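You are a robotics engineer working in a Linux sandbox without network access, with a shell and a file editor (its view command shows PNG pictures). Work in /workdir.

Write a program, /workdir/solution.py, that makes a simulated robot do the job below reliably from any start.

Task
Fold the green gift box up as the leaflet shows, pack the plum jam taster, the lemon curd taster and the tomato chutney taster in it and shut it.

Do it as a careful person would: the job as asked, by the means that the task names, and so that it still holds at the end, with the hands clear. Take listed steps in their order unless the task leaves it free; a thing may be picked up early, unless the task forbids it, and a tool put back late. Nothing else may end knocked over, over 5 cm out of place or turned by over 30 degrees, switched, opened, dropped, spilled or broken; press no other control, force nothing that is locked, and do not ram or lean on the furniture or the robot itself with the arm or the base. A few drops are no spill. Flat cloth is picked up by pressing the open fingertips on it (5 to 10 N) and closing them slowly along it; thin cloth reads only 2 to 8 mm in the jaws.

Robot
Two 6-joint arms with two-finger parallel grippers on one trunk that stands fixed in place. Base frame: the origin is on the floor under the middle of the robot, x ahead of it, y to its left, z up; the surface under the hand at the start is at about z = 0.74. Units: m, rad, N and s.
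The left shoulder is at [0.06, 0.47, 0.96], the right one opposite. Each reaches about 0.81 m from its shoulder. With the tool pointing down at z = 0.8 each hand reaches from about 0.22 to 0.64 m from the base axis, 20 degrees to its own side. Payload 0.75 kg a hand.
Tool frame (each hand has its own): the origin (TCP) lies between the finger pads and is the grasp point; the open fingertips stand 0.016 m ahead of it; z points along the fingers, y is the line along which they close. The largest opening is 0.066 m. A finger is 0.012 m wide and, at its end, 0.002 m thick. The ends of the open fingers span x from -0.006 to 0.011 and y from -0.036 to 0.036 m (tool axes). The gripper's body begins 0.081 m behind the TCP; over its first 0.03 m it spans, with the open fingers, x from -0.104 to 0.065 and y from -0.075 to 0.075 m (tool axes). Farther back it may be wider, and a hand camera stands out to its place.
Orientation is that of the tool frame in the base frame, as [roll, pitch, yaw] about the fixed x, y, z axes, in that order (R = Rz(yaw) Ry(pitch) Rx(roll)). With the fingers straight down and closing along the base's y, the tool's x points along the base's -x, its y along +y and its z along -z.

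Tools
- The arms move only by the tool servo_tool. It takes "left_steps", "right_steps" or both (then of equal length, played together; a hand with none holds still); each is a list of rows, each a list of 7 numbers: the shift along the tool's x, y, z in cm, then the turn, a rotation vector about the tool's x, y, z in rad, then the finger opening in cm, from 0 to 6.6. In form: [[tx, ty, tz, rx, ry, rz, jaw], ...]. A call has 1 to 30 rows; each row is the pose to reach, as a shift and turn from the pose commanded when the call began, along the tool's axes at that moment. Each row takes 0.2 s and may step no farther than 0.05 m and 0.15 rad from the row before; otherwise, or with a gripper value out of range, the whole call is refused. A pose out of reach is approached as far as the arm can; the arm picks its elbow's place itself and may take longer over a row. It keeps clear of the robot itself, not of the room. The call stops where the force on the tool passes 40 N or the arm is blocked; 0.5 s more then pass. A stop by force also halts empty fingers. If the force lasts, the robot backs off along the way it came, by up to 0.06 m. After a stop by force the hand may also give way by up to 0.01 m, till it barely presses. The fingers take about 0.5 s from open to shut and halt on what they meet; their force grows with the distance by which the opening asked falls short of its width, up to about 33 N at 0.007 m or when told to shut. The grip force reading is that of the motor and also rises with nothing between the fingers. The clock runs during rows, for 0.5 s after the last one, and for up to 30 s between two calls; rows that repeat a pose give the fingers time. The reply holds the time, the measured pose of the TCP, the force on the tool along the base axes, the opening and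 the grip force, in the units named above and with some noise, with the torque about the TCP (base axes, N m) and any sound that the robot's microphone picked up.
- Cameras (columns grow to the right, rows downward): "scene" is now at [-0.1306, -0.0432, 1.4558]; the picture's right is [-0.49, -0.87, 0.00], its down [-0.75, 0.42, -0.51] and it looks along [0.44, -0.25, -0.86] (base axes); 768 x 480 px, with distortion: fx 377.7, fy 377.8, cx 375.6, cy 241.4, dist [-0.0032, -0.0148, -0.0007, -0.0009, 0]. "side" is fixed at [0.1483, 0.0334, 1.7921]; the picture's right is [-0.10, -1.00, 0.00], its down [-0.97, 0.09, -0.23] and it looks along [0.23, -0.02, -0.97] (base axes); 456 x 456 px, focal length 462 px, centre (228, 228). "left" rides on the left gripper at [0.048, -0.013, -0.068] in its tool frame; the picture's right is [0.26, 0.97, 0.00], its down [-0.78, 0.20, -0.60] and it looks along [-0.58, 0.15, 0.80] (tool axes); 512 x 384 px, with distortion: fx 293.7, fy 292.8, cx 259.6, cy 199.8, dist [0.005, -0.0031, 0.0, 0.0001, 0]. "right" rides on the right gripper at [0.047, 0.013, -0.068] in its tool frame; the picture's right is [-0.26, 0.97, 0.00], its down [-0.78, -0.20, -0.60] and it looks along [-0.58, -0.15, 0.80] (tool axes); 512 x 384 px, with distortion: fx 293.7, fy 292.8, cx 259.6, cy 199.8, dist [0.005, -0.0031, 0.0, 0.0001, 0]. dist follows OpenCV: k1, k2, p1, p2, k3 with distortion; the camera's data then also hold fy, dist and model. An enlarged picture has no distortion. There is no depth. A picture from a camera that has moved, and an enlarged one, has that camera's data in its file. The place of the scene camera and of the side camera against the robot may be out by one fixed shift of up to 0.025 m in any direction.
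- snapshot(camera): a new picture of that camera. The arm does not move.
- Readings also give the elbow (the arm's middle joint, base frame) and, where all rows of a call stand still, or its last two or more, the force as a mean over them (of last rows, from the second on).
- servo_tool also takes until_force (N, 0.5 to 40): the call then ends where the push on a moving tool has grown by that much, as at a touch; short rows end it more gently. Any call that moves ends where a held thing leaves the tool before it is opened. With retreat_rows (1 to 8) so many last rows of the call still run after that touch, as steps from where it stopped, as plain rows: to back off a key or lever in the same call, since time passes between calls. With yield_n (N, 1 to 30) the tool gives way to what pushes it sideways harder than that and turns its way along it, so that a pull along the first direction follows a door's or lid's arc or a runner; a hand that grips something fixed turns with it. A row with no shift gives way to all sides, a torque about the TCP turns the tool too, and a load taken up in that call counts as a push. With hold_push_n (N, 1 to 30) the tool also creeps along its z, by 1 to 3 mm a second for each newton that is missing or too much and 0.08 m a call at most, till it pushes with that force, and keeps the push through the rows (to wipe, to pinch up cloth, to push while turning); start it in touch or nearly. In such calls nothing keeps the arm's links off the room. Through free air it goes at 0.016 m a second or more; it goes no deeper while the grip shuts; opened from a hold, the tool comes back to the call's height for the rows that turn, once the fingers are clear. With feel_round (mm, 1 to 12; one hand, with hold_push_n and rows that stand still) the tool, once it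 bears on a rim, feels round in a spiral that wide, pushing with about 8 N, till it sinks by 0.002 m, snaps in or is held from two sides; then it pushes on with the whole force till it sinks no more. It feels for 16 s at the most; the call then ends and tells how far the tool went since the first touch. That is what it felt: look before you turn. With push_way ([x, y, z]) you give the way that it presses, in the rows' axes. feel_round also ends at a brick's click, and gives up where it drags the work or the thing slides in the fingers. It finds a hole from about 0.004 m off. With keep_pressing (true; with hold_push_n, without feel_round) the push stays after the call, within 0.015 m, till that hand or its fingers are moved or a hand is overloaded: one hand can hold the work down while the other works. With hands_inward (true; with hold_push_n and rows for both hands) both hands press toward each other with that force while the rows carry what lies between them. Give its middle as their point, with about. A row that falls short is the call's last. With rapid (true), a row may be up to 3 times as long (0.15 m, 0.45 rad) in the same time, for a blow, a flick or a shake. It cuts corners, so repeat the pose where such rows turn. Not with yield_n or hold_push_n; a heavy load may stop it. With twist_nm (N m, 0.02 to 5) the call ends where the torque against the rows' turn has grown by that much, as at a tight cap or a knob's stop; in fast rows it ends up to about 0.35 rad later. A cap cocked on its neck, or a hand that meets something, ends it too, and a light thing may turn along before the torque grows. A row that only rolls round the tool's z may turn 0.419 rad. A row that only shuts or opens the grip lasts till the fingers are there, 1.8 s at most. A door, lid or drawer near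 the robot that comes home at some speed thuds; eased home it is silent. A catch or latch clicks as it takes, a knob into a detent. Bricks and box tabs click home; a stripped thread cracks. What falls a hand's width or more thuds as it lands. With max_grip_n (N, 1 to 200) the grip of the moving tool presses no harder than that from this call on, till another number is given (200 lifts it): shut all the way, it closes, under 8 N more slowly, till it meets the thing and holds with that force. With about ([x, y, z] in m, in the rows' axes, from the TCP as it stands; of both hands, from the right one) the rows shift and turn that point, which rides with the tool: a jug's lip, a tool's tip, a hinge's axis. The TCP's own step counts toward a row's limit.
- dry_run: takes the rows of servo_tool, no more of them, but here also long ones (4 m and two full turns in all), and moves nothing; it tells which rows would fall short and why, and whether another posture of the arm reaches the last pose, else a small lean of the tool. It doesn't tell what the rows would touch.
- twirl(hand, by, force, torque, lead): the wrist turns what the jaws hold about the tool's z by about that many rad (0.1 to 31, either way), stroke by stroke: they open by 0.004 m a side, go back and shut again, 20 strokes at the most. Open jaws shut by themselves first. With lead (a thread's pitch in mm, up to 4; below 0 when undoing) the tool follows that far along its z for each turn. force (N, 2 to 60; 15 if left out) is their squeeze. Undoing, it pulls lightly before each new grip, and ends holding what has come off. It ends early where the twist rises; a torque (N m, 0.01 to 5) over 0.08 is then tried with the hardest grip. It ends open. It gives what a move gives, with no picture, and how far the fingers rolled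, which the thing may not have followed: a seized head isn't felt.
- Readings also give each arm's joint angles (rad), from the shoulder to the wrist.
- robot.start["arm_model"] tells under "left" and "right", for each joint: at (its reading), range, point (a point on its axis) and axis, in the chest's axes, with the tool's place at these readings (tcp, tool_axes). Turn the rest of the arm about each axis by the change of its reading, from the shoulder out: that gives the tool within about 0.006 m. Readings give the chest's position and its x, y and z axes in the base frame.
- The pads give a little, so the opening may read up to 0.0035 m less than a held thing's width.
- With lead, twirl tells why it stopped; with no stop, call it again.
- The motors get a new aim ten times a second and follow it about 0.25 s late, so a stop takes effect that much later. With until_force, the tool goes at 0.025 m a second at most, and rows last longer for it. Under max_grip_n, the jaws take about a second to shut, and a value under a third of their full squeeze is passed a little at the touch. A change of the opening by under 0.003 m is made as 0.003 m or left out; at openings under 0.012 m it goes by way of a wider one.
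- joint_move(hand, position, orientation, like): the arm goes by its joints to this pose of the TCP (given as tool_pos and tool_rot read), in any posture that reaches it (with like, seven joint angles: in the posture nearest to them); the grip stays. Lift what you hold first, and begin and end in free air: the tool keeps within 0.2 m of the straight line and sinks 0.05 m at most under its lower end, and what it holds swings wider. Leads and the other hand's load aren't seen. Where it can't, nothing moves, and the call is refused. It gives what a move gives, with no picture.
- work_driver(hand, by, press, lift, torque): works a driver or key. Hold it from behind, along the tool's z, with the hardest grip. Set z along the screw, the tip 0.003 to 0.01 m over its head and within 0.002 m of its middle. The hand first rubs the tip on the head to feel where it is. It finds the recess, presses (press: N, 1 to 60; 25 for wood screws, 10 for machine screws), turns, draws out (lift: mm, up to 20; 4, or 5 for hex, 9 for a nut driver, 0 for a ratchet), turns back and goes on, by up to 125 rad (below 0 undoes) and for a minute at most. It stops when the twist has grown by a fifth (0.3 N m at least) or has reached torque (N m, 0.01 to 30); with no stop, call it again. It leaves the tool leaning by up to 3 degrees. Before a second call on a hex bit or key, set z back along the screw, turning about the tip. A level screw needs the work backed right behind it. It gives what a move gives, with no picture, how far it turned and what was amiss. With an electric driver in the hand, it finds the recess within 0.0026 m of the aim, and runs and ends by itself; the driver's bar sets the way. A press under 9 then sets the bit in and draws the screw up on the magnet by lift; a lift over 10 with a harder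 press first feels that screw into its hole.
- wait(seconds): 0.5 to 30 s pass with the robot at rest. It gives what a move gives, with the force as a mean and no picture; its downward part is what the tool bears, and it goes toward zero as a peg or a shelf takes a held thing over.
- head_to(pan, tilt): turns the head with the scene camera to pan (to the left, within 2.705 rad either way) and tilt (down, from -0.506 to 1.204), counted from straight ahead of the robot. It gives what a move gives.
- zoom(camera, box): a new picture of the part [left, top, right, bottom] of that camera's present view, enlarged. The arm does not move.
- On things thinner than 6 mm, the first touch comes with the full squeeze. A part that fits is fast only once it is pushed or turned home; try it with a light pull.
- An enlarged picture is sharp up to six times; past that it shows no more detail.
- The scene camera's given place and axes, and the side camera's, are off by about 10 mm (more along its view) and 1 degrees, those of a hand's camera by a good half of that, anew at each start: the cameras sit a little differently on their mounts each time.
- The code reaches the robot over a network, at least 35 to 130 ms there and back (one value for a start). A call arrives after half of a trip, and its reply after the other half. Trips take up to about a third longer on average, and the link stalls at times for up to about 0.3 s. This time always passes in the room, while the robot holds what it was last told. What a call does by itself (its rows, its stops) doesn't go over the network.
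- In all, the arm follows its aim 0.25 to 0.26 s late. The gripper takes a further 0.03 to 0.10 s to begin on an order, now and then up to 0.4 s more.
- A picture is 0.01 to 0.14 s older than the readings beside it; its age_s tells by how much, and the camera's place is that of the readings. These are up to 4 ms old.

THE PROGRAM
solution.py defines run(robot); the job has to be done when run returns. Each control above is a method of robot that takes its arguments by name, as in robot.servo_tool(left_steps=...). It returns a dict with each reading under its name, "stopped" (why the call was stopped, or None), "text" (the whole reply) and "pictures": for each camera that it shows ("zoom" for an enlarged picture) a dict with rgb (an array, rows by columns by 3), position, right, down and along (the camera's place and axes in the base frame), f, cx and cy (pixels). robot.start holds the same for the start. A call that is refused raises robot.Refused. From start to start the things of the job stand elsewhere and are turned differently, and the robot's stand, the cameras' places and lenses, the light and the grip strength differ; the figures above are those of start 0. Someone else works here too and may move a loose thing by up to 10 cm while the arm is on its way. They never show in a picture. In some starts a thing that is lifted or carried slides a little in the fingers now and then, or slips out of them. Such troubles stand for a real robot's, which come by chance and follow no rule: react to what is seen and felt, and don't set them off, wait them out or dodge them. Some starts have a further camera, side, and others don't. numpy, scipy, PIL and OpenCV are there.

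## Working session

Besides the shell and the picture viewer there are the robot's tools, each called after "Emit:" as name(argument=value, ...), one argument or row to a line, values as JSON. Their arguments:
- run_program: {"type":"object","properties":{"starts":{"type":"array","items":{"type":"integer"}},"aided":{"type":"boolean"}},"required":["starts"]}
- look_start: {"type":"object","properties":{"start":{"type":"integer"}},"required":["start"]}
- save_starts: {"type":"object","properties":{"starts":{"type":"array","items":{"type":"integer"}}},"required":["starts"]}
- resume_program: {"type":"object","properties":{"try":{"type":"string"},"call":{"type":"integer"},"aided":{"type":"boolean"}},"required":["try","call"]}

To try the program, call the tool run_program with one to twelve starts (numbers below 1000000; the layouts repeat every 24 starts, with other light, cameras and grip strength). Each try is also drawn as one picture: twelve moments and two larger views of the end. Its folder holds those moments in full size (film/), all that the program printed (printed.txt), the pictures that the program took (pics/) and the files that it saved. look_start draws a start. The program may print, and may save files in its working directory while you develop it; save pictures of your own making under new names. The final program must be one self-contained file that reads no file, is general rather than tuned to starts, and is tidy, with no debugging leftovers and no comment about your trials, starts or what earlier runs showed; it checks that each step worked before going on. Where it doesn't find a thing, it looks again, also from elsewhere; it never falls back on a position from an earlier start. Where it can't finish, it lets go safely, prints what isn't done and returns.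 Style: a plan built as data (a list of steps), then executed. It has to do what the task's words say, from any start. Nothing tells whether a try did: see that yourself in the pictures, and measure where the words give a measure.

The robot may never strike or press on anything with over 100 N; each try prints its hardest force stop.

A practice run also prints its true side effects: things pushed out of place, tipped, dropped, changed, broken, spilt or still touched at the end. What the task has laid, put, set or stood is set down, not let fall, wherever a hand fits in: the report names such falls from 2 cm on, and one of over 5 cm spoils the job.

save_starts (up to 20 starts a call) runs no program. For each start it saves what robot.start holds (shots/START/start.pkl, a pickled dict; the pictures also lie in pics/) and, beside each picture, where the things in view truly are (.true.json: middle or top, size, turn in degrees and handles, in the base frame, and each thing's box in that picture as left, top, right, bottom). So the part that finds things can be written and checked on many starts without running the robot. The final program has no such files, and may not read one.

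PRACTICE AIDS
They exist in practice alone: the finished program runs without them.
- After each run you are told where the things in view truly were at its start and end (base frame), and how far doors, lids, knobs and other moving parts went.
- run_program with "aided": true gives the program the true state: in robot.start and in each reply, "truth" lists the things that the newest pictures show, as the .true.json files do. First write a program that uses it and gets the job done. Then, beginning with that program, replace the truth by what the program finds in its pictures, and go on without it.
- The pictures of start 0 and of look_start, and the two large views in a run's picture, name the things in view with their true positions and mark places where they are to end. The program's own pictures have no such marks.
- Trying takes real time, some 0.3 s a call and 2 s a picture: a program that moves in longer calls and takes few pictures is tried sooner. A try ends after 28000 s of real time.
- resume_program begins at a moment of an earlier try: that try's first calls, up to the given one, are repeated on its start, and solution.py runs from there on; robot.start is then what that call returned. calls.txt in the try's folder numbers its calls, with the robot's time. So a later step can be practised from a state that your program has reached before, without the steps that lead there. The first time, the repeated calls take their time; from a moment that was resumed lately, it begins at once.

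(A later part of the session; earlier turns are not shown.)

```bash
cd /workdir; cat src/p8_steps.py src/p9_plan.py
```

```text
# ---------------------------------------------------------------- folding

def for_hand(hand, make, rows):
    """Aims made for the left side from rows of arguments, on this hand's side."""
    return [mirrored(make(*row), SIDE[hand]) for row in rows]


def feel_table(job, hand, edge):
    """The height beside a rim at which the fingertip just clears the table."""
    job.place(hand, [edge.at_rim(0, 7, 6)])
    before = np.inf
    for level in (-2, -4.5, -7, -9.5):
        job.play(hand, [edge.at_rim(0, 7, level)], 2)
        height = level + job.rig.miss(hand)[2]
        if before - height < 0.8:
            return height + 0.8
        before = height
    raise Failed("the finger does not find the table")


def lift_rim(job, hand, edge, top, seconds):
    """Lift a flat panel's rim by friction till it stays off the table, then get under it and bend it up to top."""
    def seat(force):
        job.place(hand, [edge.at_rim(0, 6, level + 3)])
        job.play(hand, [edge.at_rim(0, 5, level)] + [edge.at_rim(0, 0, level, f) for f in (1, force / 2, force)], 1.5)

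    squeeze, lift = ((5, 21), (6.5, 24), (5, 27), (8, 24))[job.attempt % 4]
    job.approach(hand, [edge.at_rim(0, 7, 120), edge.at_rim(0), edge.behind(14), edge.behind(top)])
    level = feel_table(job, hand, edge)
    seat(squeeze)
    job.play(hand, [edge.at_rim(angle, 0, level, squeeze) for angle in (3, lift)], 0.9, ease=0.008)
    job.dwell(5)
    job.play(hand, [edge.at_rim(12, 0, level, squeeze / 2), edge.at_rim(8, 2, level), edge.at_rim(6, 6, level)],
             2, ease=0.004)
    seat(4)
    job.play(hand, [edge.at_rim(4, 0, level - 1, 4), edge.behind(14, squeeze=4), edge.behind(20, squeeze=3)],
             1.5, ease=0.008)
    job.play(hand, [edge.behind(angle, squeeze=2) for angle in np.linspace(26, top, 5)], 5)
    job.dwell(seconds)
    off = edge.behind(top / 3, 14)
    job.play(hand, [edge.behind(top - 10), edge.behind(top / 2, 4), off, drawn_back(off, 0, 70)], 8)


def by_the_ear(wall, slants):
    """Aims that bring a finger under a flat wall's lifted ear, and aims that then pinch the ear and raise the wall."""
    beside = fork(wall, 0, -66, slants[0], -33, 60)
    way_in = [drawn_back(beside, 0, 60), drawn_back(beside, 0, 12), drawn_back(beside, -2, 2)]
    lift = [fork(wall, 0, depth, slants[0], -33, 60) for depth in (-58, -7)] + [fork(wall, 10, -7, slants[1], -35, 20)]
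    lift += [fork(wall, 24, -7, slants[2], -31, 0)] * 3
    return way_in, lift + [fork(wall, angle, -7, 17, lean, 0) for angle, lean in ((45, -15), (62, 0), (80, 4), (95, 4))]


def raise_back_wall(job):
    """Lift the back wall by its ear, take it in the jaws and bend it well past upright."""
    def at(*row):
        return fork("back", *row)

    angle = job.box.angles["back"]
    over = [at(a, 20, 17, lean, 0, down) for a, lean, down in (
        (78, 4, 12), (95, 5, 12), (108, 5, 11), (120, 6, 10), (131 + 4 * min(job.attempt, 2), 6, 9))]
    if angle < 50:
        way_in, lift = by_the_ear("back", (0, 4, 12))
        slide = [at(74, -7, 17, 4, 0), at(70, -7, 17, 4, 24), at(70, -7, 17, 4, 24), at(70, 20, 17, 4, 24)]
    else:
        beside = at(angle - 4, -70, 17, 0, 40)
        way_in, lift, slide = [drawn_back(beside, 0, 90), beside], [], [at(angle - 4, 20, 17, 0, 40)]
    job.approach("left", way_in + lift + slide + over)
    job.place("left", way_in[1:])
    if lift:
        job.play("left", lift, 6)
        job.dwell(2)
    job.play("left", slide + [at(74, 20, 17, 4, 0)] * 4 + over[:1], 7)
    job.expect(job.box.changed(angles={"back": 78}))
    job.release()
    job.firm("left", over[1:], limit=5, ways=LEVEL)
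    job.dwell()
    job.play("left", [at(110, 20, 17, 5, 0, 8), at(90, 20, 17, 4, 0, 4), at(80, 20, 17, 3, 0)], 8)
    beside = at(72, -70, 18, 0, 30)
    job.play("left", [at(72, 20, 17, 0, 30)] * 2 + [beside, drawn_back(beside, 0, 90)], 12)


def lift_front_wall(job):
    """Lift the front wall by its ear till it stays half way up."""
    way_in, lift = by_the_ear("front", (-15, -10, 2))
    beside = fork("front", 58, -70, 17, -8, 40)
    way_out = [fork("front", 62, -7, 17, 0, 0)] + [fork("front", 58, -7, 17, -4, 40)] * 2 + [
        beside, drawn_back(beside, 0, 90)]
    job.approach("left", way_in + lift + way_out)
    job.place("left", way_in[1:])
    job.play("left", lift, 6)
    job.dwell(2)
    job.play("left", way_out, 10)


def raise_front_wall(job):
    """Push the front wall over from behind, far enough for it to spring back upright."""
    edge, angle = Edge((-56.5, -30), -U, 64, -1), job.box.angles["front"]
    behind = edge.behind(angle - 6, 12)
    job.approach("left", [drawn_back(behind, 0, 90), behind, edge.behind(149)])
    job.place("left", [drawn_back(behind, 0, 90), behind], 15)
    job.play("left", [edge.behind(angle), edge.behind(max(angle, 75))], 5)
    job.firm("left", [edge.behind(a) for a in (95, 115, 135, 142, 149)], limit=10)
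    job.dwell()
    off = edge.behind(76, 6)
    job.play("left", [edge.behind(a) for a in (125, 105, 85)] + [off, drawn_back(off, 0, 90)], 10)


def fold_over(job, hand, angle, way):
    """Bend an ear or a wing square with the outer finger, then pinch it flat against its panel so that it stays."""
    job.approach(hand, sum(way.values(), []))
    if angle < 50:
        job.place(hand, way["first"][:1])
        job.play(hand, way["first"][1:], 10)
        job.firm(hand, way["bend"])
        job.dwell(2)
    job.place(hand, way["again"], 15)
    job.firm(hand, way["over"])
    job.dwell()
    job.play(hand, way["out"], 12)


def ear_way(hand, wall):
    stands, depth = (76, -16) if wall == "back" else (82, -19)

    def aims(*rows):
        return for_hand(hand, lambda more, *rest: at_ear(wall, stands + more, *rest), rows)

    first, out = aims((0, 70, 44, 22, True), (0, 42, 44, 22, True)), aims((8, depth, 44, 8), (4, 62, 44, 12))
    return dict(above=[drawn_back(first[0], 10, 110)], first=first,
                bend=aims((0, 39, 77, -11, True), (0, 32, 89, -23, True), (0, 20, 100, -34, True),
                          (0, 5, 105, -39, True), (0, -10, 104, -38, True)),
                again=aims((0, 60, 104, -38, True), (2, 58, 24, 20)),
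                over=aims((2, 20, 24, 20), (3, 2, 28, 20), (5, depth, 26, 14), (8, depth, 12, 1.5)),
                out=out + [drawn_back(out[-1], 10, 110)])


def fold_ear(job, hand, wall):
    fold_over(job, hand, job.box.angles[f"{hand} {wall} ear"], ear_way(hand, wall))


def fold_wing(job, hand):
    def aims(*rows):
        return for_hand(hand, lambda *row: at_wing(job.box.angles, *row), rows)

    first = aims((75, 44, 22), (46, 44, 22))
    fold_over(job, hand, job.box.angles[f"{hand} wing"], dict(
        above=[drawn_back(first[0], 20)], first=first,
        bend=aims((44, 79, -13), (38, 94, -28), (24, 106, -40), (6, 110, -44), (-12, 108, -42)),
        again=aims((65, 108, -42), (62, 24, 20)),
        over=aims((24, 24, 20), (2, 28, 20), (-24, 26, 14), (-24, 7.5, 1.5)),
        out=aims((-24, 62, 4), (62, 62, 4))))


def side_wall_angles(job, hand):
    """The outer wall's angle, how far the inner wall is rolled against it, and how far it will be under a finger."""
    angles = job.box.angles
    rolled = angles[f"{hand} top"] + angles[f"{hand} inner"]
    return angles[f"{hand} outer"], rolled, np.clip(1.4 * rolled + 11, 28, 70)


def raise_side_wall(job, hand):
    """Come under a side wall's rim from where there is most room, and lift it till it stays half way up."""
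    def aims(*rows):
        return for_hand(hand, lambda *row: on_side_wall(*row[:4], 0, *row[4:]), rows)

    _, rolled, bent = side_wall_angles(job, hand)
    rolled = np.clip(rolled, 18, 45)
    beside, under = aims((0, rolled, 14, 42, 0, 24), (0, rolled, 14, 42, 0))
    things = cKDTree(job.things())
    beside = max((Aim(pose(p=aside * U) @ beside.pose, 0) for aside in (0, 18, -18, 35, -35)),
                 key=lambda aim: min(room_for([job.placed(aim)], things)[0], 20))
    up = aims((12, (rolled + bent) / 2, 17, 45, 0), (30, bent, 20, 45, 10), (52, bent, 21, 45, 35),
              (72, bent, 21, 45, 55), (85, bent, 21, 45, 58))
    back = aims((60, rolled + 10, 20, 45, 40), (45, rolled, 18, 45, 30, 12))
    job.approach(hand, [drawn_back(beside, 20, 70), beside, under] + up)
    job.place(hand, [beside])
    job.play(hand, [under], 6)
    job.firm(hand, up)
    job.dwell()
    job.play(hand, back + [drawn_back(back[-1], 20, 60)], 10)


def is_locked(job, hand):
    return hand in job.locked


def roll_side_wall(job, hand):
    """Roll a side wall in over the ears, pinch its tabs across the floor and work them down into their slots.
    The more the inner crease has yielded, the closer to it the finger bears, so that the top crease bends too."""
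    def aims(*rows):
        return for_hand(hand, lambda *row: on_side_wall(*row[:4], 33, *row[4:]), rows)

    def at(*row, **options):
        return at_side_wall(SIDE[hand], *row, **options)

    (outer, rolled, bent), clicks = side_wall_angles(job, hand), job.rig.clicks
    first = aims((min(outer - 3, 80), min(rolled, 45), 26, 45, 30, 14))
    inset = np.interp(rolled, (20, 30), (51, 56))
    over = aims(*[row for row in ((58, bent - 12, 30, 45, 35), (76, bent - 12, inset - 2, 45, 40),
                                  (90, bent - 6, inset, 45, 40, 0, 3)) if row[0] > outer],
                (90, 72, inset, 42, 40, 0, 7), (90, 92, inset - 2, 35, 27, 0, 7), (90, 105, inset - 9, 25, None, 0, 4))
    if rolled > 75:
        first = aims((88, 92, 44, 35, 32, 60))
        over = aims((90, 92, 44, 35, None, 0, 5), (90, 115, 40, 25, None, 0, 5))
    roll = over + aims((90, 138, 34, 14, None, 0, 3), (90, 142, 10, 4), (90, 152, 9, 0))
    if hand not in job.locked:
        job.approach(hand, [drawn_back(first[0], 20, 60)] + first + roll)
        job.place(hand, first)
        for aim in roll:
            job.firm(hand, [aim])
            miss = job.rig.miss(hand) @ job.box.pose[:3, :3]
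            if norm(miss) > 14:
                raise Failed("the wall does not roll in")
            if aim is over[-1] and SIDE[hand] * miss[1] > 3:  # the finger sticks on the wall's top: ease it off
                job.play(hand, [drawn_back(aim, 0, miss[2] + 3)] * 2)
        for _ in range(3):
            for width, jaw in ((28, 28), (22, 20), (16, 10), (11, 3)):
                job.play(hand, [at(18, jaw, middle=95 - width / 2)] * 3, 4)
            job.rig.limit_grip(hand, 6)
            job.dwell(1)
            for height, force in ((16, 4), (13, 8), (10, 12)):
                job.play(hand, [at(height, 3, force)], 2)
            job.play(hand, [at(10, 3)] + [at(10, 20)] * 2)
            job.rig.limit_grip(hand, 200)
            if job.rig.clicks > clicks:
                job.lock(hand)
                break
        job.play(hand, [at(13, 28)] * 2)
    else:
        job.approach(hand, [at(150, 28), at(13, 28)])
        job.place(hand, [at(150, 28)])
    job.place(hand, [at(80, 28), at(80, 4, middle=88)], 15)
    job.play(hand, [at(72, 4, force, 88) for force in (8, 16, 24)], 3)
    job.dwell(2)
    job.play(hand, [at(72, 4, middle=88), at(85, 4), drawn_back(at(85, 4), 60)], 15)
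    if job.rig.clicks > clicks:
        job.lock(hand)


def fold_flap(job):
    """Take the flap in the jaws and bend it well past square."""
    start, peak = job.box.angles["flap"], 135 + 6 * min(job.attempt, 2)
    rest = 0.62 * peak - 6

    def at(angle, jaw):
        return at_flap(job.box.angles, angle, jaw)

    turn = [at(angle, 0) for angle in np.linspace(start, peak, 6)[1:]]
    job.approach("left", [drawn_back(at(start, 30), 50), at(start, 30)] + turn)
    job.place("left", [drawn_back(at(start, 30), 35)])
    job.play("left", [at(start, 30)], 12)
    job.play("left", [at(start, 0)] * 4)
    job.firm("left", turn, 9, 4)
    job.dwell()
    job.play("left", [at(peak - 25, 0), at(rest, 0)], 9)
    job.play("left", [at(rest, 24)] * 3 + [drawn_back(at(rest, 24), 60)], 15)


def reopen_lid(job):
    """Lift a lid that hasn't gone in by its left edge, and bend it back till it stays open."""
    start = min(job.box.angles["lid"], 78)
    way = [beside_lid(angle) for angle in np.linspace(start, -15, 7)]
    job.approach("left", [drawn_back(way[0], 60)] + way)
    job.place("left", [drawn_back(way[0], 25)])
    job.play("left", way, 6)
    job.dwell()
    job.play("left", [beside_lid(5), beside_lid(22), drawn_back(beside_lid(22), 60)], 8)
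    job.clear_view({"lid": 22})
    job.survey({"lid": 22, "flap": 78})
    if job.box.angles["lid"] > 42:
        raise Failed("the lid does not open again")


def shut_lid(job):
    """Bring the lid down by its corner, keeping the flap bent in so that it passes inside the front wall."""
    if job.box.angles["lid"] > 42:
        reopen_lid(job)
    start = job.box.angles["lid"] if job.attempt else 0
    first = with_jaw(over_corner(start, 77, 0.6 * start - 24), 56)
    way = [over_corner(*row) for row in ((15, 84, -18), (30, 97, -3), (43, 110, 8), (52, 116, 15), (60, 116, 21),
                                         (66, 111, 24), (69, 104, 22, 0, 60), (80, 97, 12, 0, 66), (89, 90, 5, 0, 66))
           if row[0] > start]
    job.approach("left", [drawn_back(first, 10, 50), first] + way)
    job.place("left", [drawn_back(first, 10, 15)])
    job.play("left", [first], 10)
    job.firm("left", way, 6, 4)
    job.dwell()
    job.play("left", [way[-1], drawn_back(way[-1], 0, 10), drawn_back(way[-1], 0, 80)], 8)
    job.expect(job.box.changed(angles={"flap": 88}))


def press_lid(job):
    """Press the lid level with the walls and ease off slowly."""
    job.approach("left", [on_lid(110), on_lid()])
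    job.confirm()
    job.place("left", [on_lid(110), on_lid(35)])
    job.play("left", [on_lid(), on_lid(0, 10 + 2 * job.attempt)], 3)
    job.dwell()
    job.play("left", [on_lid(), on_lid(12)], 1.5)
    job.play("left", [on_lid(110)], 12)
    job.clear_view()


def is_home(job):
    return lid_lies_flush(job.rig.look_at(job.box.points()), job.box)


# ---------------------------------------------------------------- packing

CARRY_HEIGHT = 82
LOOKOUTS = ((400, -150), (400, -350), (560, -350), (560, -150), (480, -20))


def is_packed(job, name):
    return name in job.packed


def grasp_azimuth(job, name, tilt, put):
    """The side from which the right hand can take a jar with most room and then go on to put."""
    arm, foot = job.rig.arms["right"], job.jars[name]
    others = [JAR_POINTS + other for key, other in job.jars.items() if key != name]
    things = cKDTree(np.vstack([job.box.points(), *others]))
    radial, best = np.degrees(np.arctan2(*(foot - arm.points[0])[1::-1])), (-np.inf, None)
    for turn in sorted(range(-180, 90, 10), key=lambda turn: abs(turn + 30)):
        grasp = at_jar(foot, tilt, radial + turn, 58)
        above = drawn_back(grasp, 0, CARRY_HEIGHT)
        room = min(*room_for([grasp], things), 9)
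        if room > best[0] + 0.5 and arm.posture([above.pose, grasp.pose, above.pose, put.pose]) is not None:
            best = room, radial + turn
    if best[0] < -4:
        raise Failed(f"the right hand can't get at the {name}")
    return best[1]


def seek_jar(job, name):
    """Look for a jar with the head's camera and, if that doesn't show it, with the right hand's."""
    job.find_jars()
    for spot in LOOKOUTS:
        if name in job.jars:
            return
        job.rig.travel("right", [hand_pose(np.array([spot[0] - 110, spot[1], TABLE + 230]), -UP, V)])
        foot = find_jar(job.rig.look("right"), name, np.subtract(spot, 160), np.add(spot, 160), JAR_FOOT)
        if foot is not None:
            job.jars[name] = foot
    if name not in job.jars:
        raise Failed(f"the {name} is not in sight")


def holds_jar(arm):
    return abs(arm.width - JAR_WIDTH + 2) < 3


def grasp_jar(job, name, take):
    """Come down on a jar under the eye of the hand's camera and shut the jaws on its lid."""
    rig = job.rig
    for height in (70, 35):
        rig.move({"right": [take(58, height)] * 2}, free=True)
        rig.settle(["right"])
        foot = find_jar(rig.look("right"), name, job.jars[name][:2] - 45, job.jars[name][:2] + 45, JAR_FOOT)
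        if foot is None or (height < 50 and norm(foot - job.jars[name]) > 10):
            raise Failed(f"the {name} is not under the hand")
        job.jars[name] = foot
    rig.move({"right": [take(58, 22), take(58, 0)]}, 12, free=True)
    rig.settle(["right"])
    rig.move({"right": [take(30, 0)] * 4})
    if not holds_jar(rig.arms["right"]):
        raise Failed(f"the {name} is not in the jaws")


def set_jar_down(rig, at):
    """Lower the held jar from above a place, let go and draw the hand up; at gives the aims there."""
    for height, pace in ((50, 15), (7, 10)):
        rig.move({"right": [at(30, height)]}, pace, free=True, holding=True)
        rig.settle(["right"])
    rig.move({"right": [at(30, -1.5)]}, 3, holding=True)
    rig.move({"right": [at(50, -1)] * 3})
    rig.move({"right": [at(50, 20)] + [drawn_back(at(50, 20), 20, 50)] * 3}, 12)


def carry_jar(job, name, place, tilt):
    """Bring a jar to its place, or back to where it stood if the way turns out to be barred."""
    rig, arm = job.rig, job.rig.arms["right"]

    def put(jaw, up):
        return job.placed(drawn_back(at_jar(np.array([*place, CARD]), tilt, 0, jaw), 0, up))

    def take(jaw, up):
        return drawn_back(at_jar(job.jars[name], tilt, azimuth, jaw), 0, up)

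    azimuth = grasp_azimuth(job, name, tilt, put(30, CARRY_HEIGHT))
    rig.travel("right", [aim.pose for aim in (take(58, 90), take(58, 0), take(58, 90),
                                              put(30, CARRY_HEIGHT), put(30, 0))])
    grasp_jar(job, name, take)
    try:
        rig.move({"right": [take(30, 20), take(30, CARRY_HEIGHT)]}, 15, holding=True)
        rig.move({"right": [put(30, CARRY_HEIGHT)]}, 25, holding=True)
        job.confirm()
        set_jar_down(rig, put)
    except Failed:
        if holds_jar(arm):
            up = drawn_back(Aim(arm.pose, 30), 0, take(30, CARRY_HEIGHT).pose[2, 3] - arm.pose[2, 3])
            rig.move({"right": [up, take(30, CARRY_HEIGHT)]}, 20, holding=True)
            set_jar_down(rig, take)
        raise


def pack_jar(job, name, place, tilt):
    """Stand a jar at a place on the box's floor; tilt keeps the hand clear of the lid."""
    def is_there(foot):
        return foot is not None and norm(foot - carry(job.box.pose, (*place, CARD))) < 9

    job.survey()
    seek_jar(job, name)
    foot = job.jars[name]
    if not is_there(foot):
        carry_jar(job, name, place, tilt)
        middle = job.box.pose[:2, 3]
        foot = find_jar(job.rig.look("right"), name, middle - 80, middle + 80, TABLE + CARD)
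    if is_there(foot):
        job.packed.add(name)
        del job.jars[name]
    job.clear_view()


# ---------------------------------------------------------------- the plan

class Step:
    """An action, with where the box stands and how it is held for it. It is done when the creases in gives
    together fall short of their usual angles by less than slack, and check, if there is one, agrees."""

    def __init__(self, text, action, arguments=(), station=None, hold=None, gives=None, slack=12, check=None):
        self.text, self.action, self.arguments = text, action, arguments
        self.station, self.hold = station, hold
        self.gives, self.slack, self.check = gives or {}, slack, check
        self.failures = 0

    def has_result(self, job):
        short = sum(usual - job.box.angles[name] for name, usual in self.gives.items())
        return short < self.slack and (self.check is None or self.check(job, *self.arguments[:1]))

    def perform(self, job):
        job.attempt = self.failures
        if self.station:
            self.station.bring(job)
            job.take_hold(self.hold)
        self.action(job, *self.arguments)
        if self.gives:
            job.clear_view(self.gives)
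            job.survey(self.gives)
        if not self.has_result(job):
            found = [f"the {name} crease stands at {job.box.angles[name]:.0f} degrees" for name in self.gives]
            raise Failed(", ".join(found) or "it is not where it should be")


def ear_step(hand, wall, station, hold):
    return Step(f"fold the {hand} {wall} ear in", fold_ear, (hand, wall), station, hold, {f"{hand} {wall} ear": 88}, 14)


def side_wall_steps(hand, station, hold, rolling_station, rolling_hold):
    outer, top, inner = (f"{hand} {part}" for part in ("outer", "top", "inner"))
    return [
        Step(f"lift the rim of the {hand} side wall", lift_rim, (hand, side_edge(SIDE[hand]), 60, 3), station, hold,
             {inner: 8, top: 8, outer: 0}, 8),
        Step(f"raise the {hand} side wall", raise_side_wall, (hand,), station, hold, {outer: 48}, 18),
        Step(f"roll the {hand} side wall in", roll_side_wall, (hand,), rolling_station, rolling_hold,
             {outer: 90, top: 90, inner: 90}, 40, is_locked),
    ]


def pack_step(name, place, tilt, station):
    return Step(f"pack the {name}", pack_jar, (name, place, tilt), station, check=is_packed)


def make_plan():
    for_back = Station(340, 225, 0, ahead=range(-80, 1, 8))
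    for_front = Station(380, 222, -2)
    for_right_ears = Station(365, 222, -9, ahead=range(-20, 31, 10), turns=range(-12, 9, 4), ways=[
        sum(ear_way("right", "front").values(), []), sum(ear_way("right", "back").values(), []),
        [side_edge(RIGHT).at_rim(0, 7), side_edge(RIGHT).behind(62)],
        for_hand("right", on_side_wall, [(0, 20, 14, 42, 0, 0, gap) for gap in (24, 0)])])
    for_sides = Station(335, 120, 0)
    for_jars = Station(345, 105, 40)
    for_lid = Station(340, 100, 0)
    back_pin = Pin("right", (12, -50), 42, 52, 60)
    front_pin = Pin("right", (28, -70), 48, 84, 16)
    left_pin = Pin("left", (-5, 30), 25, 90, 40)
    inner_pin = Pin("right", (-10, -25), 18, 70, 6, roll=165, height=190)
    right_grip = FrontHold("right")
    return [
        Step("find the blank", find_box),
        Step("calibrate the arms on the blank", calibrate_on_blank),
        Step("slide the blank into place and calibrate there", calibrate_on_blank, (), for_back),
        Step("lift the left back ear", lift_rim, ("left", Edge((85, 90), V, 51.5, 1), 46, 1), for_back, back_pin,
             {"left back ear": 19, "back": 0}, 10),
        Step("raise the back wall", raise_back_wall, (), for_back, back_pin, {"back": 73}, 9),
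        Step("lift the left front ear", lift_rim, ("left", Edge((-85, 90), V, 51.5, 1), 46, 1), for_front, front_pin,
             {"left front ear": 19, "front": 0}, 10),
        Step("lift the front wall", lift_front_wall, (), for_front, front_pin, {"front": 52, "left front ear": 8}, 28),
        Step("raise the front wall", raise_front_wall, (), for_front, front_pin, {"front": 87}, 13),
        ear_step("left", "front", for_front, front_pin),
        ear_step("left", "back", for_front, front_pin),
        ear_step("right", "front", for_right_ears, left_pin),
        ear_step("right", "back", for_right_ears, left_pin),
        *side_wall_steps("right", for_right_ears, left_pin, for_sides, LidHold()),
        *side_wall_steps("left", for_sides, inner_pin, for_sides, inner_pin),
        pack_step("plum jam", (24, 0), 27, for_jars),
        pack_step("lemon curd", (-15, 31), 17, for_jars),
        pack_step("tomato chutney", (-15, -31), 17, for_jars),
        Step("fold the flap", fold_flap, (), for_lid, right_grip, {"flap": 78}, 10),
        Step("fold the left wing", fold_wing, ("left",), for_lid, right_grip, {"left wing": 98}),
        Step("fold the right wing", fold_wing, ("right",), for_lid, FrontHold("left"), {"right wing": 98}),
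        Step("shut the lid", shut_lid, (), for_lid, TopHold(), {"lid": 90}, 15),
        Step("press the lid home", press_lid, (), for_lid, check=is_home),
    ]


def recover(job, plan, index):
    """After a failed step: clear the hands, see how things stand and give the step to go on with."""
    job.back_off()
    if plan[index].station is None:
        return index
    before, step = plan[index - 1:index + 1]
    job.survey({name: job.box.angles[name] for name in before.gives} | step.gives, -100)
    if not before.has_result(job):
        return index - 1
    return index + bool(step.gives and step.has_result(job))


def execute(job, plan, attempts=4):
    """Do the steps in turn, each till it has worked; gives those that are left undone."""
    index, troubles = 0, (Failed, job.rig.robot.Refused)
    while index < len(plan) and plan[index].failures < attempts:
        try:
            plan[index].perform(job)
            index += 1
        except troubles as trouble:
            print(f"Could not {plan[index].text}: {trouble}.")
            plan[index].failures += 1
            try:
                index = recover(job, plan, index)
            except troubles as further:
                print(f"Could not recover: {further}.")
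    return plan[index:]


def run(robot):
    undone = execute(Job(robot), make_plan())
    print("Not done: " + "; ".join(step.text for step in undone) if undone else "The box is packed and shut.")
```

```bash
cd /workdir; cat src/p7_job.py
```

```text
# ---------------------------------------------------------------- the work on the table

SIDE = {"left": LEFT, "right": RIGHT}
LEVEL = np.array([1, 1, 0])
JAR_FOOT = TABLE + 4
JAR_POINTS = np.array([(JAR_WIDTH / 2 * r * cosd(a), JAR_WIDTH / 2 * r * sind(a), z)
                       for a in range(0, 360, 20) for r, z in ((1, 5), (1, 22), (1, JAR_HEIGHT), (0.5, JAR_HEIGHT))])


class Job:
    """The robot and what it knows of the table; aims are given in the box's frame."""

    def __init__(self, robot):
        self.rig = Rig(robot)
        self.box, self.jars, self.clutter = None, {}, np.zeros((0, 3))
        self.blanks, self.blank_views = [], []
        self.station = self.hold = None
        self.locked, self.packed = set(), set()
        self.attempt = 0

    def things(self, without=None):
        """Points on the leaflet's foot, the tray and the jars."""
        jars = [JAR_POINTS + foot for name, foot in self.jars.items() if name != without]
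        return np.vstack([np.zeros((1, 3)), self.clutter, *jars])

    def expect(self, box):
        self.box = box.changed(angles=dict.fromkeys(self.fixed()[1:], 89.5))
        self.rig.obstacle = np.vstack([self.box.points(), self.things()])

    def placed(self, aim, at=None):
        B = self.box.pose if at is None else at
        return Aim(B @ aim.pose, aim.jaw, B[:3, :3] @ aim.push)

    def approach(self, hand, aims):
        """Go to the first aim, in a posture that suits them all."""
        self.rig.travel(hand, [self.placed(aim).pose for aim in aims])

    def play(self, hand, aims, pace=30, **options):
        self.rig.move({hand: [self.placed(aim) for aim in aims]}, pace, **options)

    def place(self, hand, aims, pace=30):
        """Go through free air and come to rest exactly at the last aim."""
        self.play(hand, aims, pace, free=True)
        self.rig.settle([hand])

    def firm(self, hand, aims, pace=7, limit=6, ways=1):
        self.rig.follow({hand: [self.placed(aim) for aim in aims]}, pace, limit, ways)

    def dwell(self, seconds=8):
        """Give a crease time to set."""
        self.rig.note(self.rig.robot.wait(seconds=seconds))

    def survey(self, likely=None, trust=100):
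        """Look at the box and fit its place and its creases. Some creases may have the angles in likely now,
        or still their old ones; trust is the number of pixels by which the former get the benefit of the doubt."""
        likely = {name: angle for name, angle in (likely or {}).items() if name not in self.fixed()}
        doubtful, guesses = list(likely), [self.box.changed(angles=likely), self.box][:2 if likely else 1]
        for _ in range(3):
            sighting = Sighting(self.rig.look_at(np.vstack([guess.points() for guess in guesses])), self.rig.balls())
            fits = [(box, sighting.likeness(box) + bonus) for guess, bonus in zip(guesses, (trust, 0))
                    for box, agreement in [sighting.fit(guess, doubtful)]
                    if agreement > (0.05 if box.is_shut() else 0.3) and apart(guess.pose, box.pose)[0] < 25]
            if fits:
                return self.expect(max(fits, key=lambda fit: fit[1])[0])
            wide = Sighting(self.rig.look_at(self.box.points(), 70), self.rig.balls())
            found = [wide.fit(place, doubtful)[0] for guess in guesses for place in wide.search(guess)]
            guesses = [max(found, key=wide.score)]
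            doubtful = [name for name in PANELS if name not in self.fixed()]
        raise Failed("the box does not show clearly")

    def fixed(self):
        """The panels that can't move any more."""
        parts = [f"{hand} {part}" for hand in self.locked
                 for part in ("outer", "top", "inner", "front ear", "back ear")]
        return ["floor"] + parts + ["front", "back"] * bool(parts)

    def lock(self, hand):
        """A side wall's tabs have clicked home, which squares it, its ears and the walls that bear them."""
        self.locked.add(hand)
        self.expect(self.box)

    def confirm(self):
        """Is the box still where it was?"""
        before = self.box.pose
        self.survey()
        distance, turn = apart(before, self.box.pose)
        if distance > 12 or turn > 0.08:
            raise Failed("the box has been moved")

    def find_jars(self):
        """Look for the loose jars beside the box, in it, then all over the table; forget those that don't show."""
        self.jars, middle = {}, self.box.pose[:2, 3]
        for low, high in (((200, -450), (680, 20)), (middle - 120, middle + 120),
                          ((150, -600), (800, 0)), ((150, -50), (800, 550))):
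            missing = [name for name in LABELS if name not in {*self.jars, *self.packed}]
            if missing:
                corners = [(x, y, JAR_FOOT + JAR_HEIGHT) for x, y in itertools.product(*zip(low, high))]
                view = self.rig.look_at(corners, 0)
                found = {name: find_jar(view, name, low, high, JAR_FOOT) for name in missing}
                self.jars.update({name: foot for name, foot in found.items() if foot is not None})
        self.expect(self.box)

    def clear_view(self, likely=None):
        """Park the hands that hold nothing; likely gives new angles that some creases may have now."""
        if likely:
            self.rig.obstacle = np.vstack([self.box.changed(angles=likely).points(), self.things()])
        for hand in HANDS:
            if self.hold is None or hand != self.hold.hand:
                self.rig.park(hand)

    def take_hold(self, hold):
        if hold is not self.hold:
            self.release()
            if hold is not None:
                hold.take(self)
                self.hold = hold
                self.confirm()

    def release(self):
        hold, self.hold = self.hold, None
        if hold is not None:
            hold.release(self)
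            self.rig.park(hold.hand)

    def let_box_go(self):
        if self.hold is not None:
            self.release()
            self.survey()

    def withdraw(self, hand):
        """Open a hand, draw it back along its fingers and park it."""
        arm = self.rig.arms[hand]
        for back, up in ((85, 25), (50, 50), (0, 80)):
            if np.abs(arm.q - PARKED).max() < 0.1:
                return
            try:
                self.rig.relax(hand)
                here = Aim(arm.pose, min(66, arm.width + (12 if arm.width > 36 else 36)))
                self.rig.move({hand: [here, here, here, drawn_back(here, back), drawn_back(here, back, up)]}, 12)
                break
            except (Failed, self.rig.robot.Refused):
                continue
        self.rig.park(hand)

    def back_off(self):
        """After a mishap: take the working hand away, then the one that holds the box."""
        hold, self.station = self.hold, None
        for hand in HANDS:
            if hold is None or hand != hold.hand:
                self.withdraw(hand)
        try:
            self.release()
        except (Failed, self.rig.robot.Refused):
            self.withdraw(hold.hand)


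# ---------------------------------------------------------------- finding the blank and calibrating on it

GAZES = ((340, 50, TABLE), (380, 300, TABLE), (380, -200, TABLE))
VIEWPOINTS = (((-90, 60, 150), 0, 0, 66), ((-60, 90, 110), 30, 40, 66), ((-60, 110, 110), 40, -30, 66),
              ((20, 110, 130), 20, 80, 66), ((-90, 40, 120), 15, -30, 40))


def find_box(job):
    job.clear_view()
    for gaze in GAZES:
        blank = find_blank(job.rig.turn_head(gaze))
        if blank is not None:
            job.expect(Box(blank))
            job.rig.turn_head(GAZES[0])
            return
    raise Failed("no green blank is in sight")


def hand_views(job, hand):
    """Pictures of the flat blank from one hand in several postures."""
    arm, side, views = job.rig.arms[hand], SIDE[hand], []
    for offset, tilt, roll, jaw in VIEWPOINTS:
        T = hand_pose(job.box.pose[:3, 3] + offset * np.array([1, side, 1]), toward(tilt, -90 * side), V)
        T = T @ pose(spin([0, 0, np.radians(roll * side)]))
        homeward = pose(p=25 * unit((arm.points[0] - T[:3, 3]) * LEVEL))
        for _ in range(12):
            centres, radii = hand_balls(T, jaw)
            if np.min(from_mount(centres) - radii) < 40:
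                T = pose(p=(12, 0, 6)) @ T
            elif arm.posture([inv(homeward) @ T, T]) is None:
                T = homeward @ T
        try:
            job.rig.travel(hand, [T])
        except Failed:
            continue
        job.rig.move({hand: [Aim(T, jaw)] * 2}, free=True)
        views.append(job.rig.look(hand))
    if len(views) < 3:
        raise Failed(f"the {hand} hand can't get over the blank")
    job.rig.park(hand)
    return views


def calibrate_on_blank(job):
    """Learn how the arms and the cameras truly stand, then note what else is on the table."""
    rig = job.rig
    job.survey()
    job.expect(Box(job.box.pose))
    blank, views = job.box.pose, [rig.look_at(job.box.points())]
    before, views[0].rim = fit_blank(views[0], inv(views[0].pose) @ blank)
    for hand, arm in rig.arms.items():
        own = hand_views(job, hand)
        arm.mount = fit_mount(own + [view for earlier in job.blank_views for view in earlier if view.hand == hand])
        for view in own:
            view.pose = arm.true_pose(view.q) @ arm.mount
            guess = Sighting(view).slide(Box(blank), (16, 8, 4))
            view.rim = fit_blank(view, inv(view.pose) @ guess.pose)[1]
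        if sum(len(view.rim[0]) > 60 for view in own) < 3:
            raise Failed(f"the {hand} hand's camera does not see the blank")
        views += [view for view in own if len(view.rim[0]) > 60]
    after, rim = fit_blank(rig.look_at(job.box.points()), before)
    if apart(before, after)[0] > 3 or apart(before, after)[1] > 0.015 or len(rim[0]) < 0.7 * len(views[0].rim[0]):
        raise Failed("the blank has been moved")
    rig.scene_error, blank = calibrate(rig.arms, job.blank_views + [views], job.blanks + [blank])
    job.blanks.append(blank)
    job.blank_views.append(views)
    for arm in rig.arms.values():
        arm.read(rig.reply)
        arm.goal = arm.true_pose(arm.want)
    job.clutter = find_clutter(rig.look_around())
    job.expect(Box(blank))
    job.find_jars()


# ---------------------------------------------------------------- moving the box

def room_for(aims, things):
    """How far a hand stays from things and from the arms' plate at these aims (base frame)."""
    centres, radii = (np.concatenate(part) for part in zip(*(hand_balls(aim.pose, aim.jaw) for aim in aims)))
    return np.min(things.query(centres)[0] - radii), np.min(from_mount(centres) - radii)


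def fingers_on_blank(job, hand, to):
    """The aims with which shut fingers can push the flat blank all the way: a function of (share, height, force)."""
    arm, start, things = job.rig.arms[hand], job.box.pose, cKDTree(job.things())
    best = (-np.inf, None)
    for (u, v), roll in itertools.product(((0, 135), (35, 135), (90, 115), (0, 195)), (0, 45, -45, 90, -90)):
        def finger(share, height=0, force=0, place=(u, SIDE[hand] * v, 4), roll=roll):
            tip = carry(blend(start, to, share), place) + height * UP
            away = (tip - arm.points[0]) * LEVEL
            pointing = toward(np.interp(norm(away), (480, 690), (3, 42)), np.degrees(np.arctan2(away[1], away[0])))
            return fingertip(tip, pointing, spin(pointing * np.radians(roll)) @ np.cross(UP, pointing), 0,
                             push=-force * UP)

        way = [finger(0, 130), finger(0), finger(0.5), finger(1), finger(1, 130)]
        room = min(*room_for(way, things), 10)
        if room > best[0] and arm.posture([aim.pose for aim in way]) is not None:
            best = room, finger
    if best[1] is None:
        raise Failed(f"the {hand} hand can't reach the blank")
    return best[1]


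def slide_blank(job, to):
    """Slide the flat blank under the fingertips of both hands."""
    rig, fingers = job.rig, {hand: fingers_on_blank(job, hand, to) for hand in HANDS}

    def both(*stops):
        return {hand: [finger(*stop) for stop in stops] for hand, finger in fingers.items()}

    for hand, way in both((0, 130), (0,), (0.5,), (1,), (1, 130)).items():
        rig.travel(hand, [aim.pose for aim in way])
    job.confirm()
    rig.move(both((0, 130), (0, 8)), free=True)
    rig.settle(HANDS)
    rig.move(both((0,), (0, 0, 16)), 6)
    rig.follow(both(*((share, 0, 16) for share in (0.25, 0.5, 0.75, 1))), 6, 14, LEVEL)
    rig.move(both((1,), (1, 11), (1, 130)), 20)


def haul(job, to, way_in, afterwards=()):
    """Grip the box with the left hand at the last of three aims, slide it along and let go."""
    start, grip = job.box.pose, with_jaw(way_in[-1], 0)
    job.rig.travel("left", [start @ aim.pose for aim in way_in] + [to @ aim.pose for aim in way_in[::-1]])
    job.confirm()
    job.place("left", way_in[:2])
    job.place("left", way_in[2:], 15)
    job.play("left", [grip] * 3)
    job.rig.follow({"left": [job.placed(grip, blend(start, to, share)) for share in (0.5, 1)]}, 7, 4)
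    job.expect(Box(to, job.box.angles))
    if afterwards:
        job.play("left", afterwards, 5)
    job.play("left", way_in[-1:] * 2 + way_in[::-1], 15)


def move_box(job, to):
    """Move the box by the best handle that it has so far."""
    angles = job.box.angles
    if "left" in job.locked:
        at = at_side_wall(LEFT, 40, 30)
        haul(job, to, [drawn_back(at, 80), drawn_back(at, 45), at])
    elif angles["front"] > 60:
        at = at_front_wall(angles["front"], 36)
        haul(job, to, [drawn_back(at, 35, 80), drawn_back(at, 35), at], [at_front_wall(93, 0)])
    elif angles["back"] > 45:
        beside = at_lid_foot(angles["back"], 44, -70)
        haul(job, to, [drawn_back(beside, 0, 60), beside, at_lid_foot(angles["back"], 44)])
    else:
        slide_blank(job, to)
    job.expect(Box(to, angles))


class Station:
    """Where the box stands for a stage of the work. It may shift to the left, and ahead and round within play,
    to keep the box clear of other things and to leave the right hand room on these ways."""

    def __init__(self, x, y, yaw, ahead=(0,), turns=(0,), ways=()):
        shifts = sorted(itertools.product(ahead, range(0, 49, 8), turns),
                        key=lambda shift: norm(np.multiply(shift, (1, 1, 2))))
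        self.places, self.ways = [flat_pose(x + dx, y + dy, yaw + turn) for dx, dy, turn in shifts], ways
        self.place = None

    def choose(self, job):
        things, best = cKDTree(job.things()), (-np.inf, self.places[0])
        for place in self.places:
            ways = [[job.placed(aim, place) for aim in way] for way in self.ways]
            room = min(things.query(Box(place, job.box.angles).points())[0].min(), 12,
                       *(min(np.multiply(room_for(way, things), (1, 0.35)) + (4, 5)) for way in ways))
            if room > best[0] + 1 and all(job.rig.arms["right"].posture([aim.pose for aim in way]) is not None
                                          for way in ways):
                best = room, place
            if best[0] > 11:
                break
        return best[1]

    def bring(self, job):
        """Move the box here, unless its lid is in the way of the grip."""
        if job.box.angles["lid"] > 30:
            return
        if job.station is not self:
            job.let_box_go()
            job.find_jars()
            self.place = self.choose(job)
        for slack in (4 if job.station is self else 1, 1, 1.5, 2):
            distance, turn = apart(job.box.pose, self.place)
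            if distance < 7 * slack and turn < 0.05 * slack:
                job.station = self
                return
            job.let_box_go()
            move_box(job, self.place)
            job.clear_view()
            job.survey()
        raise Failed("the box won't go to its place")


# ---------------------------------------------------------------- holding the box

class Pin:
    """Fingertips that press the box's floor onto the table."""

    def __init__(self, hand, place, tilt, azimuth, jaw, roll=0, height=120):
        self.hand, self.height = hand, height
        self.aim = pressing(place, SIDE[hand], tilt, azimuth, jaw, roll)

    def take(self, job):
        arm, above = job.rig.arms[self.hand], drawn_back(self.aim, 20, self.height)
        job.approach(self.hand, [above, self.aim])
        job.confirm()
        job.place(self.hand, [above, drawn_back(self.aim, 20, self.height - 20)])
        job.place(self.hand, [drawn_back(self.aim, 0, 10)])
        force = 18
        job.play(self.hand, [self.aim, Aim(self.aim.pose, None, -force * UP)], 4)
        for _ in range(3):
            force = np.clip(force + 0.55 * (27 - norm(arm.force)), 10, 28)
            job.play(self.hand, [Aim(self.aim.pose, None, -force * UP)])
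            if abs(27 - norm(arm.force)) < 3:
                break

    def release(self, job):
        here = Aim(job.rig.arms[self.hand].goal)
        job.rig.move({self.hand: [here, drawn_back(here, 0, 12), drawn_back(here, 20, self.height)]}, 20)


class LidHold:
    """The left hand holds the back wall upright and presses it down, by the lid's foot."""

    hand = "left"

    def take(self, job):
        angle = job.box.angles["back"]
        beside, at = at_lid_foot(angle, 44, -70), at_lid_foot(angle, 44)
        job.approach("left", [drawn_back(beside, 0, 60), beside, at, at_lid_foot(87, 0)])
        job.confirm()
        job.place("left", [beside])
        job.place("left", [at], 15)
        job.play("left", [with_jaw(at, 0)] * 3)
        job.firm("left", [at_lid_foot(max(angle, 80), 0, push=-4 * UP), at_lid_foot(87, 0, push=-8 * UP)], ways=LEVEL)
        job.expect(job.box.changed(angles={"back": 87}))

    def release(self, job):
        beside = at_lid_foot(86, 44, -70)
        job.play("left", [at_lid_foot(86, 0)] + [at_lid_foot(86, 44)] * 3 + [beside, drawn_back(beside, 0, 80)])


class FrontHold:
    """A hand grips the finished box's front wall and presses it down."""

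    def __init__(self, hand):
        self.hand, self.aim = hand, over_front_wall(SIDE[hand], 30)

    def take(self, job):
        job.approach(self.hand, [drawn_back(self.aim, 70), self.aim])
        job.confirm()
        job.place(self.hand, [drawn_back(self.aim, 35)])
        job.place(self.hand, [self.aim], 12)
        job.play(self.hand, [with_jaw(self.aim, 0)] * 4 + [Aim(self.aim.pose, 0, -14 * UP)])

    def release(self, job):
        job.play(self.hand, [with_jaw(self.aim, 0), self.aim, self.aim, drawn_back(self.aim, 70)], 20)


class TopHold:
    """The right hand presses on top of the right side wall, out of the lid's way."""

    hand = "right"

    def take(self, job):
        job.approach("right", [drawn_back(on_wall_top(RIGHT, 8), 50), on_wall_top(RIGHT)])
        job.confirm()
        job.place("right", [drawn_back(on_wall_top(RIGHT, 8), 50), on_wall_top(RIGHT, 8)])
        job.play("right", [on_wall_top(RIGHT), on_wall_top(RIGHT, 0, 15)], 3)

    def release(self, job):
        job.play("right", [on_wall_top(RIGHT), on_wall_top(RIGHT, 12), drawn_back(on_wall_top(RIGHT, 100), 20)], 20)
```

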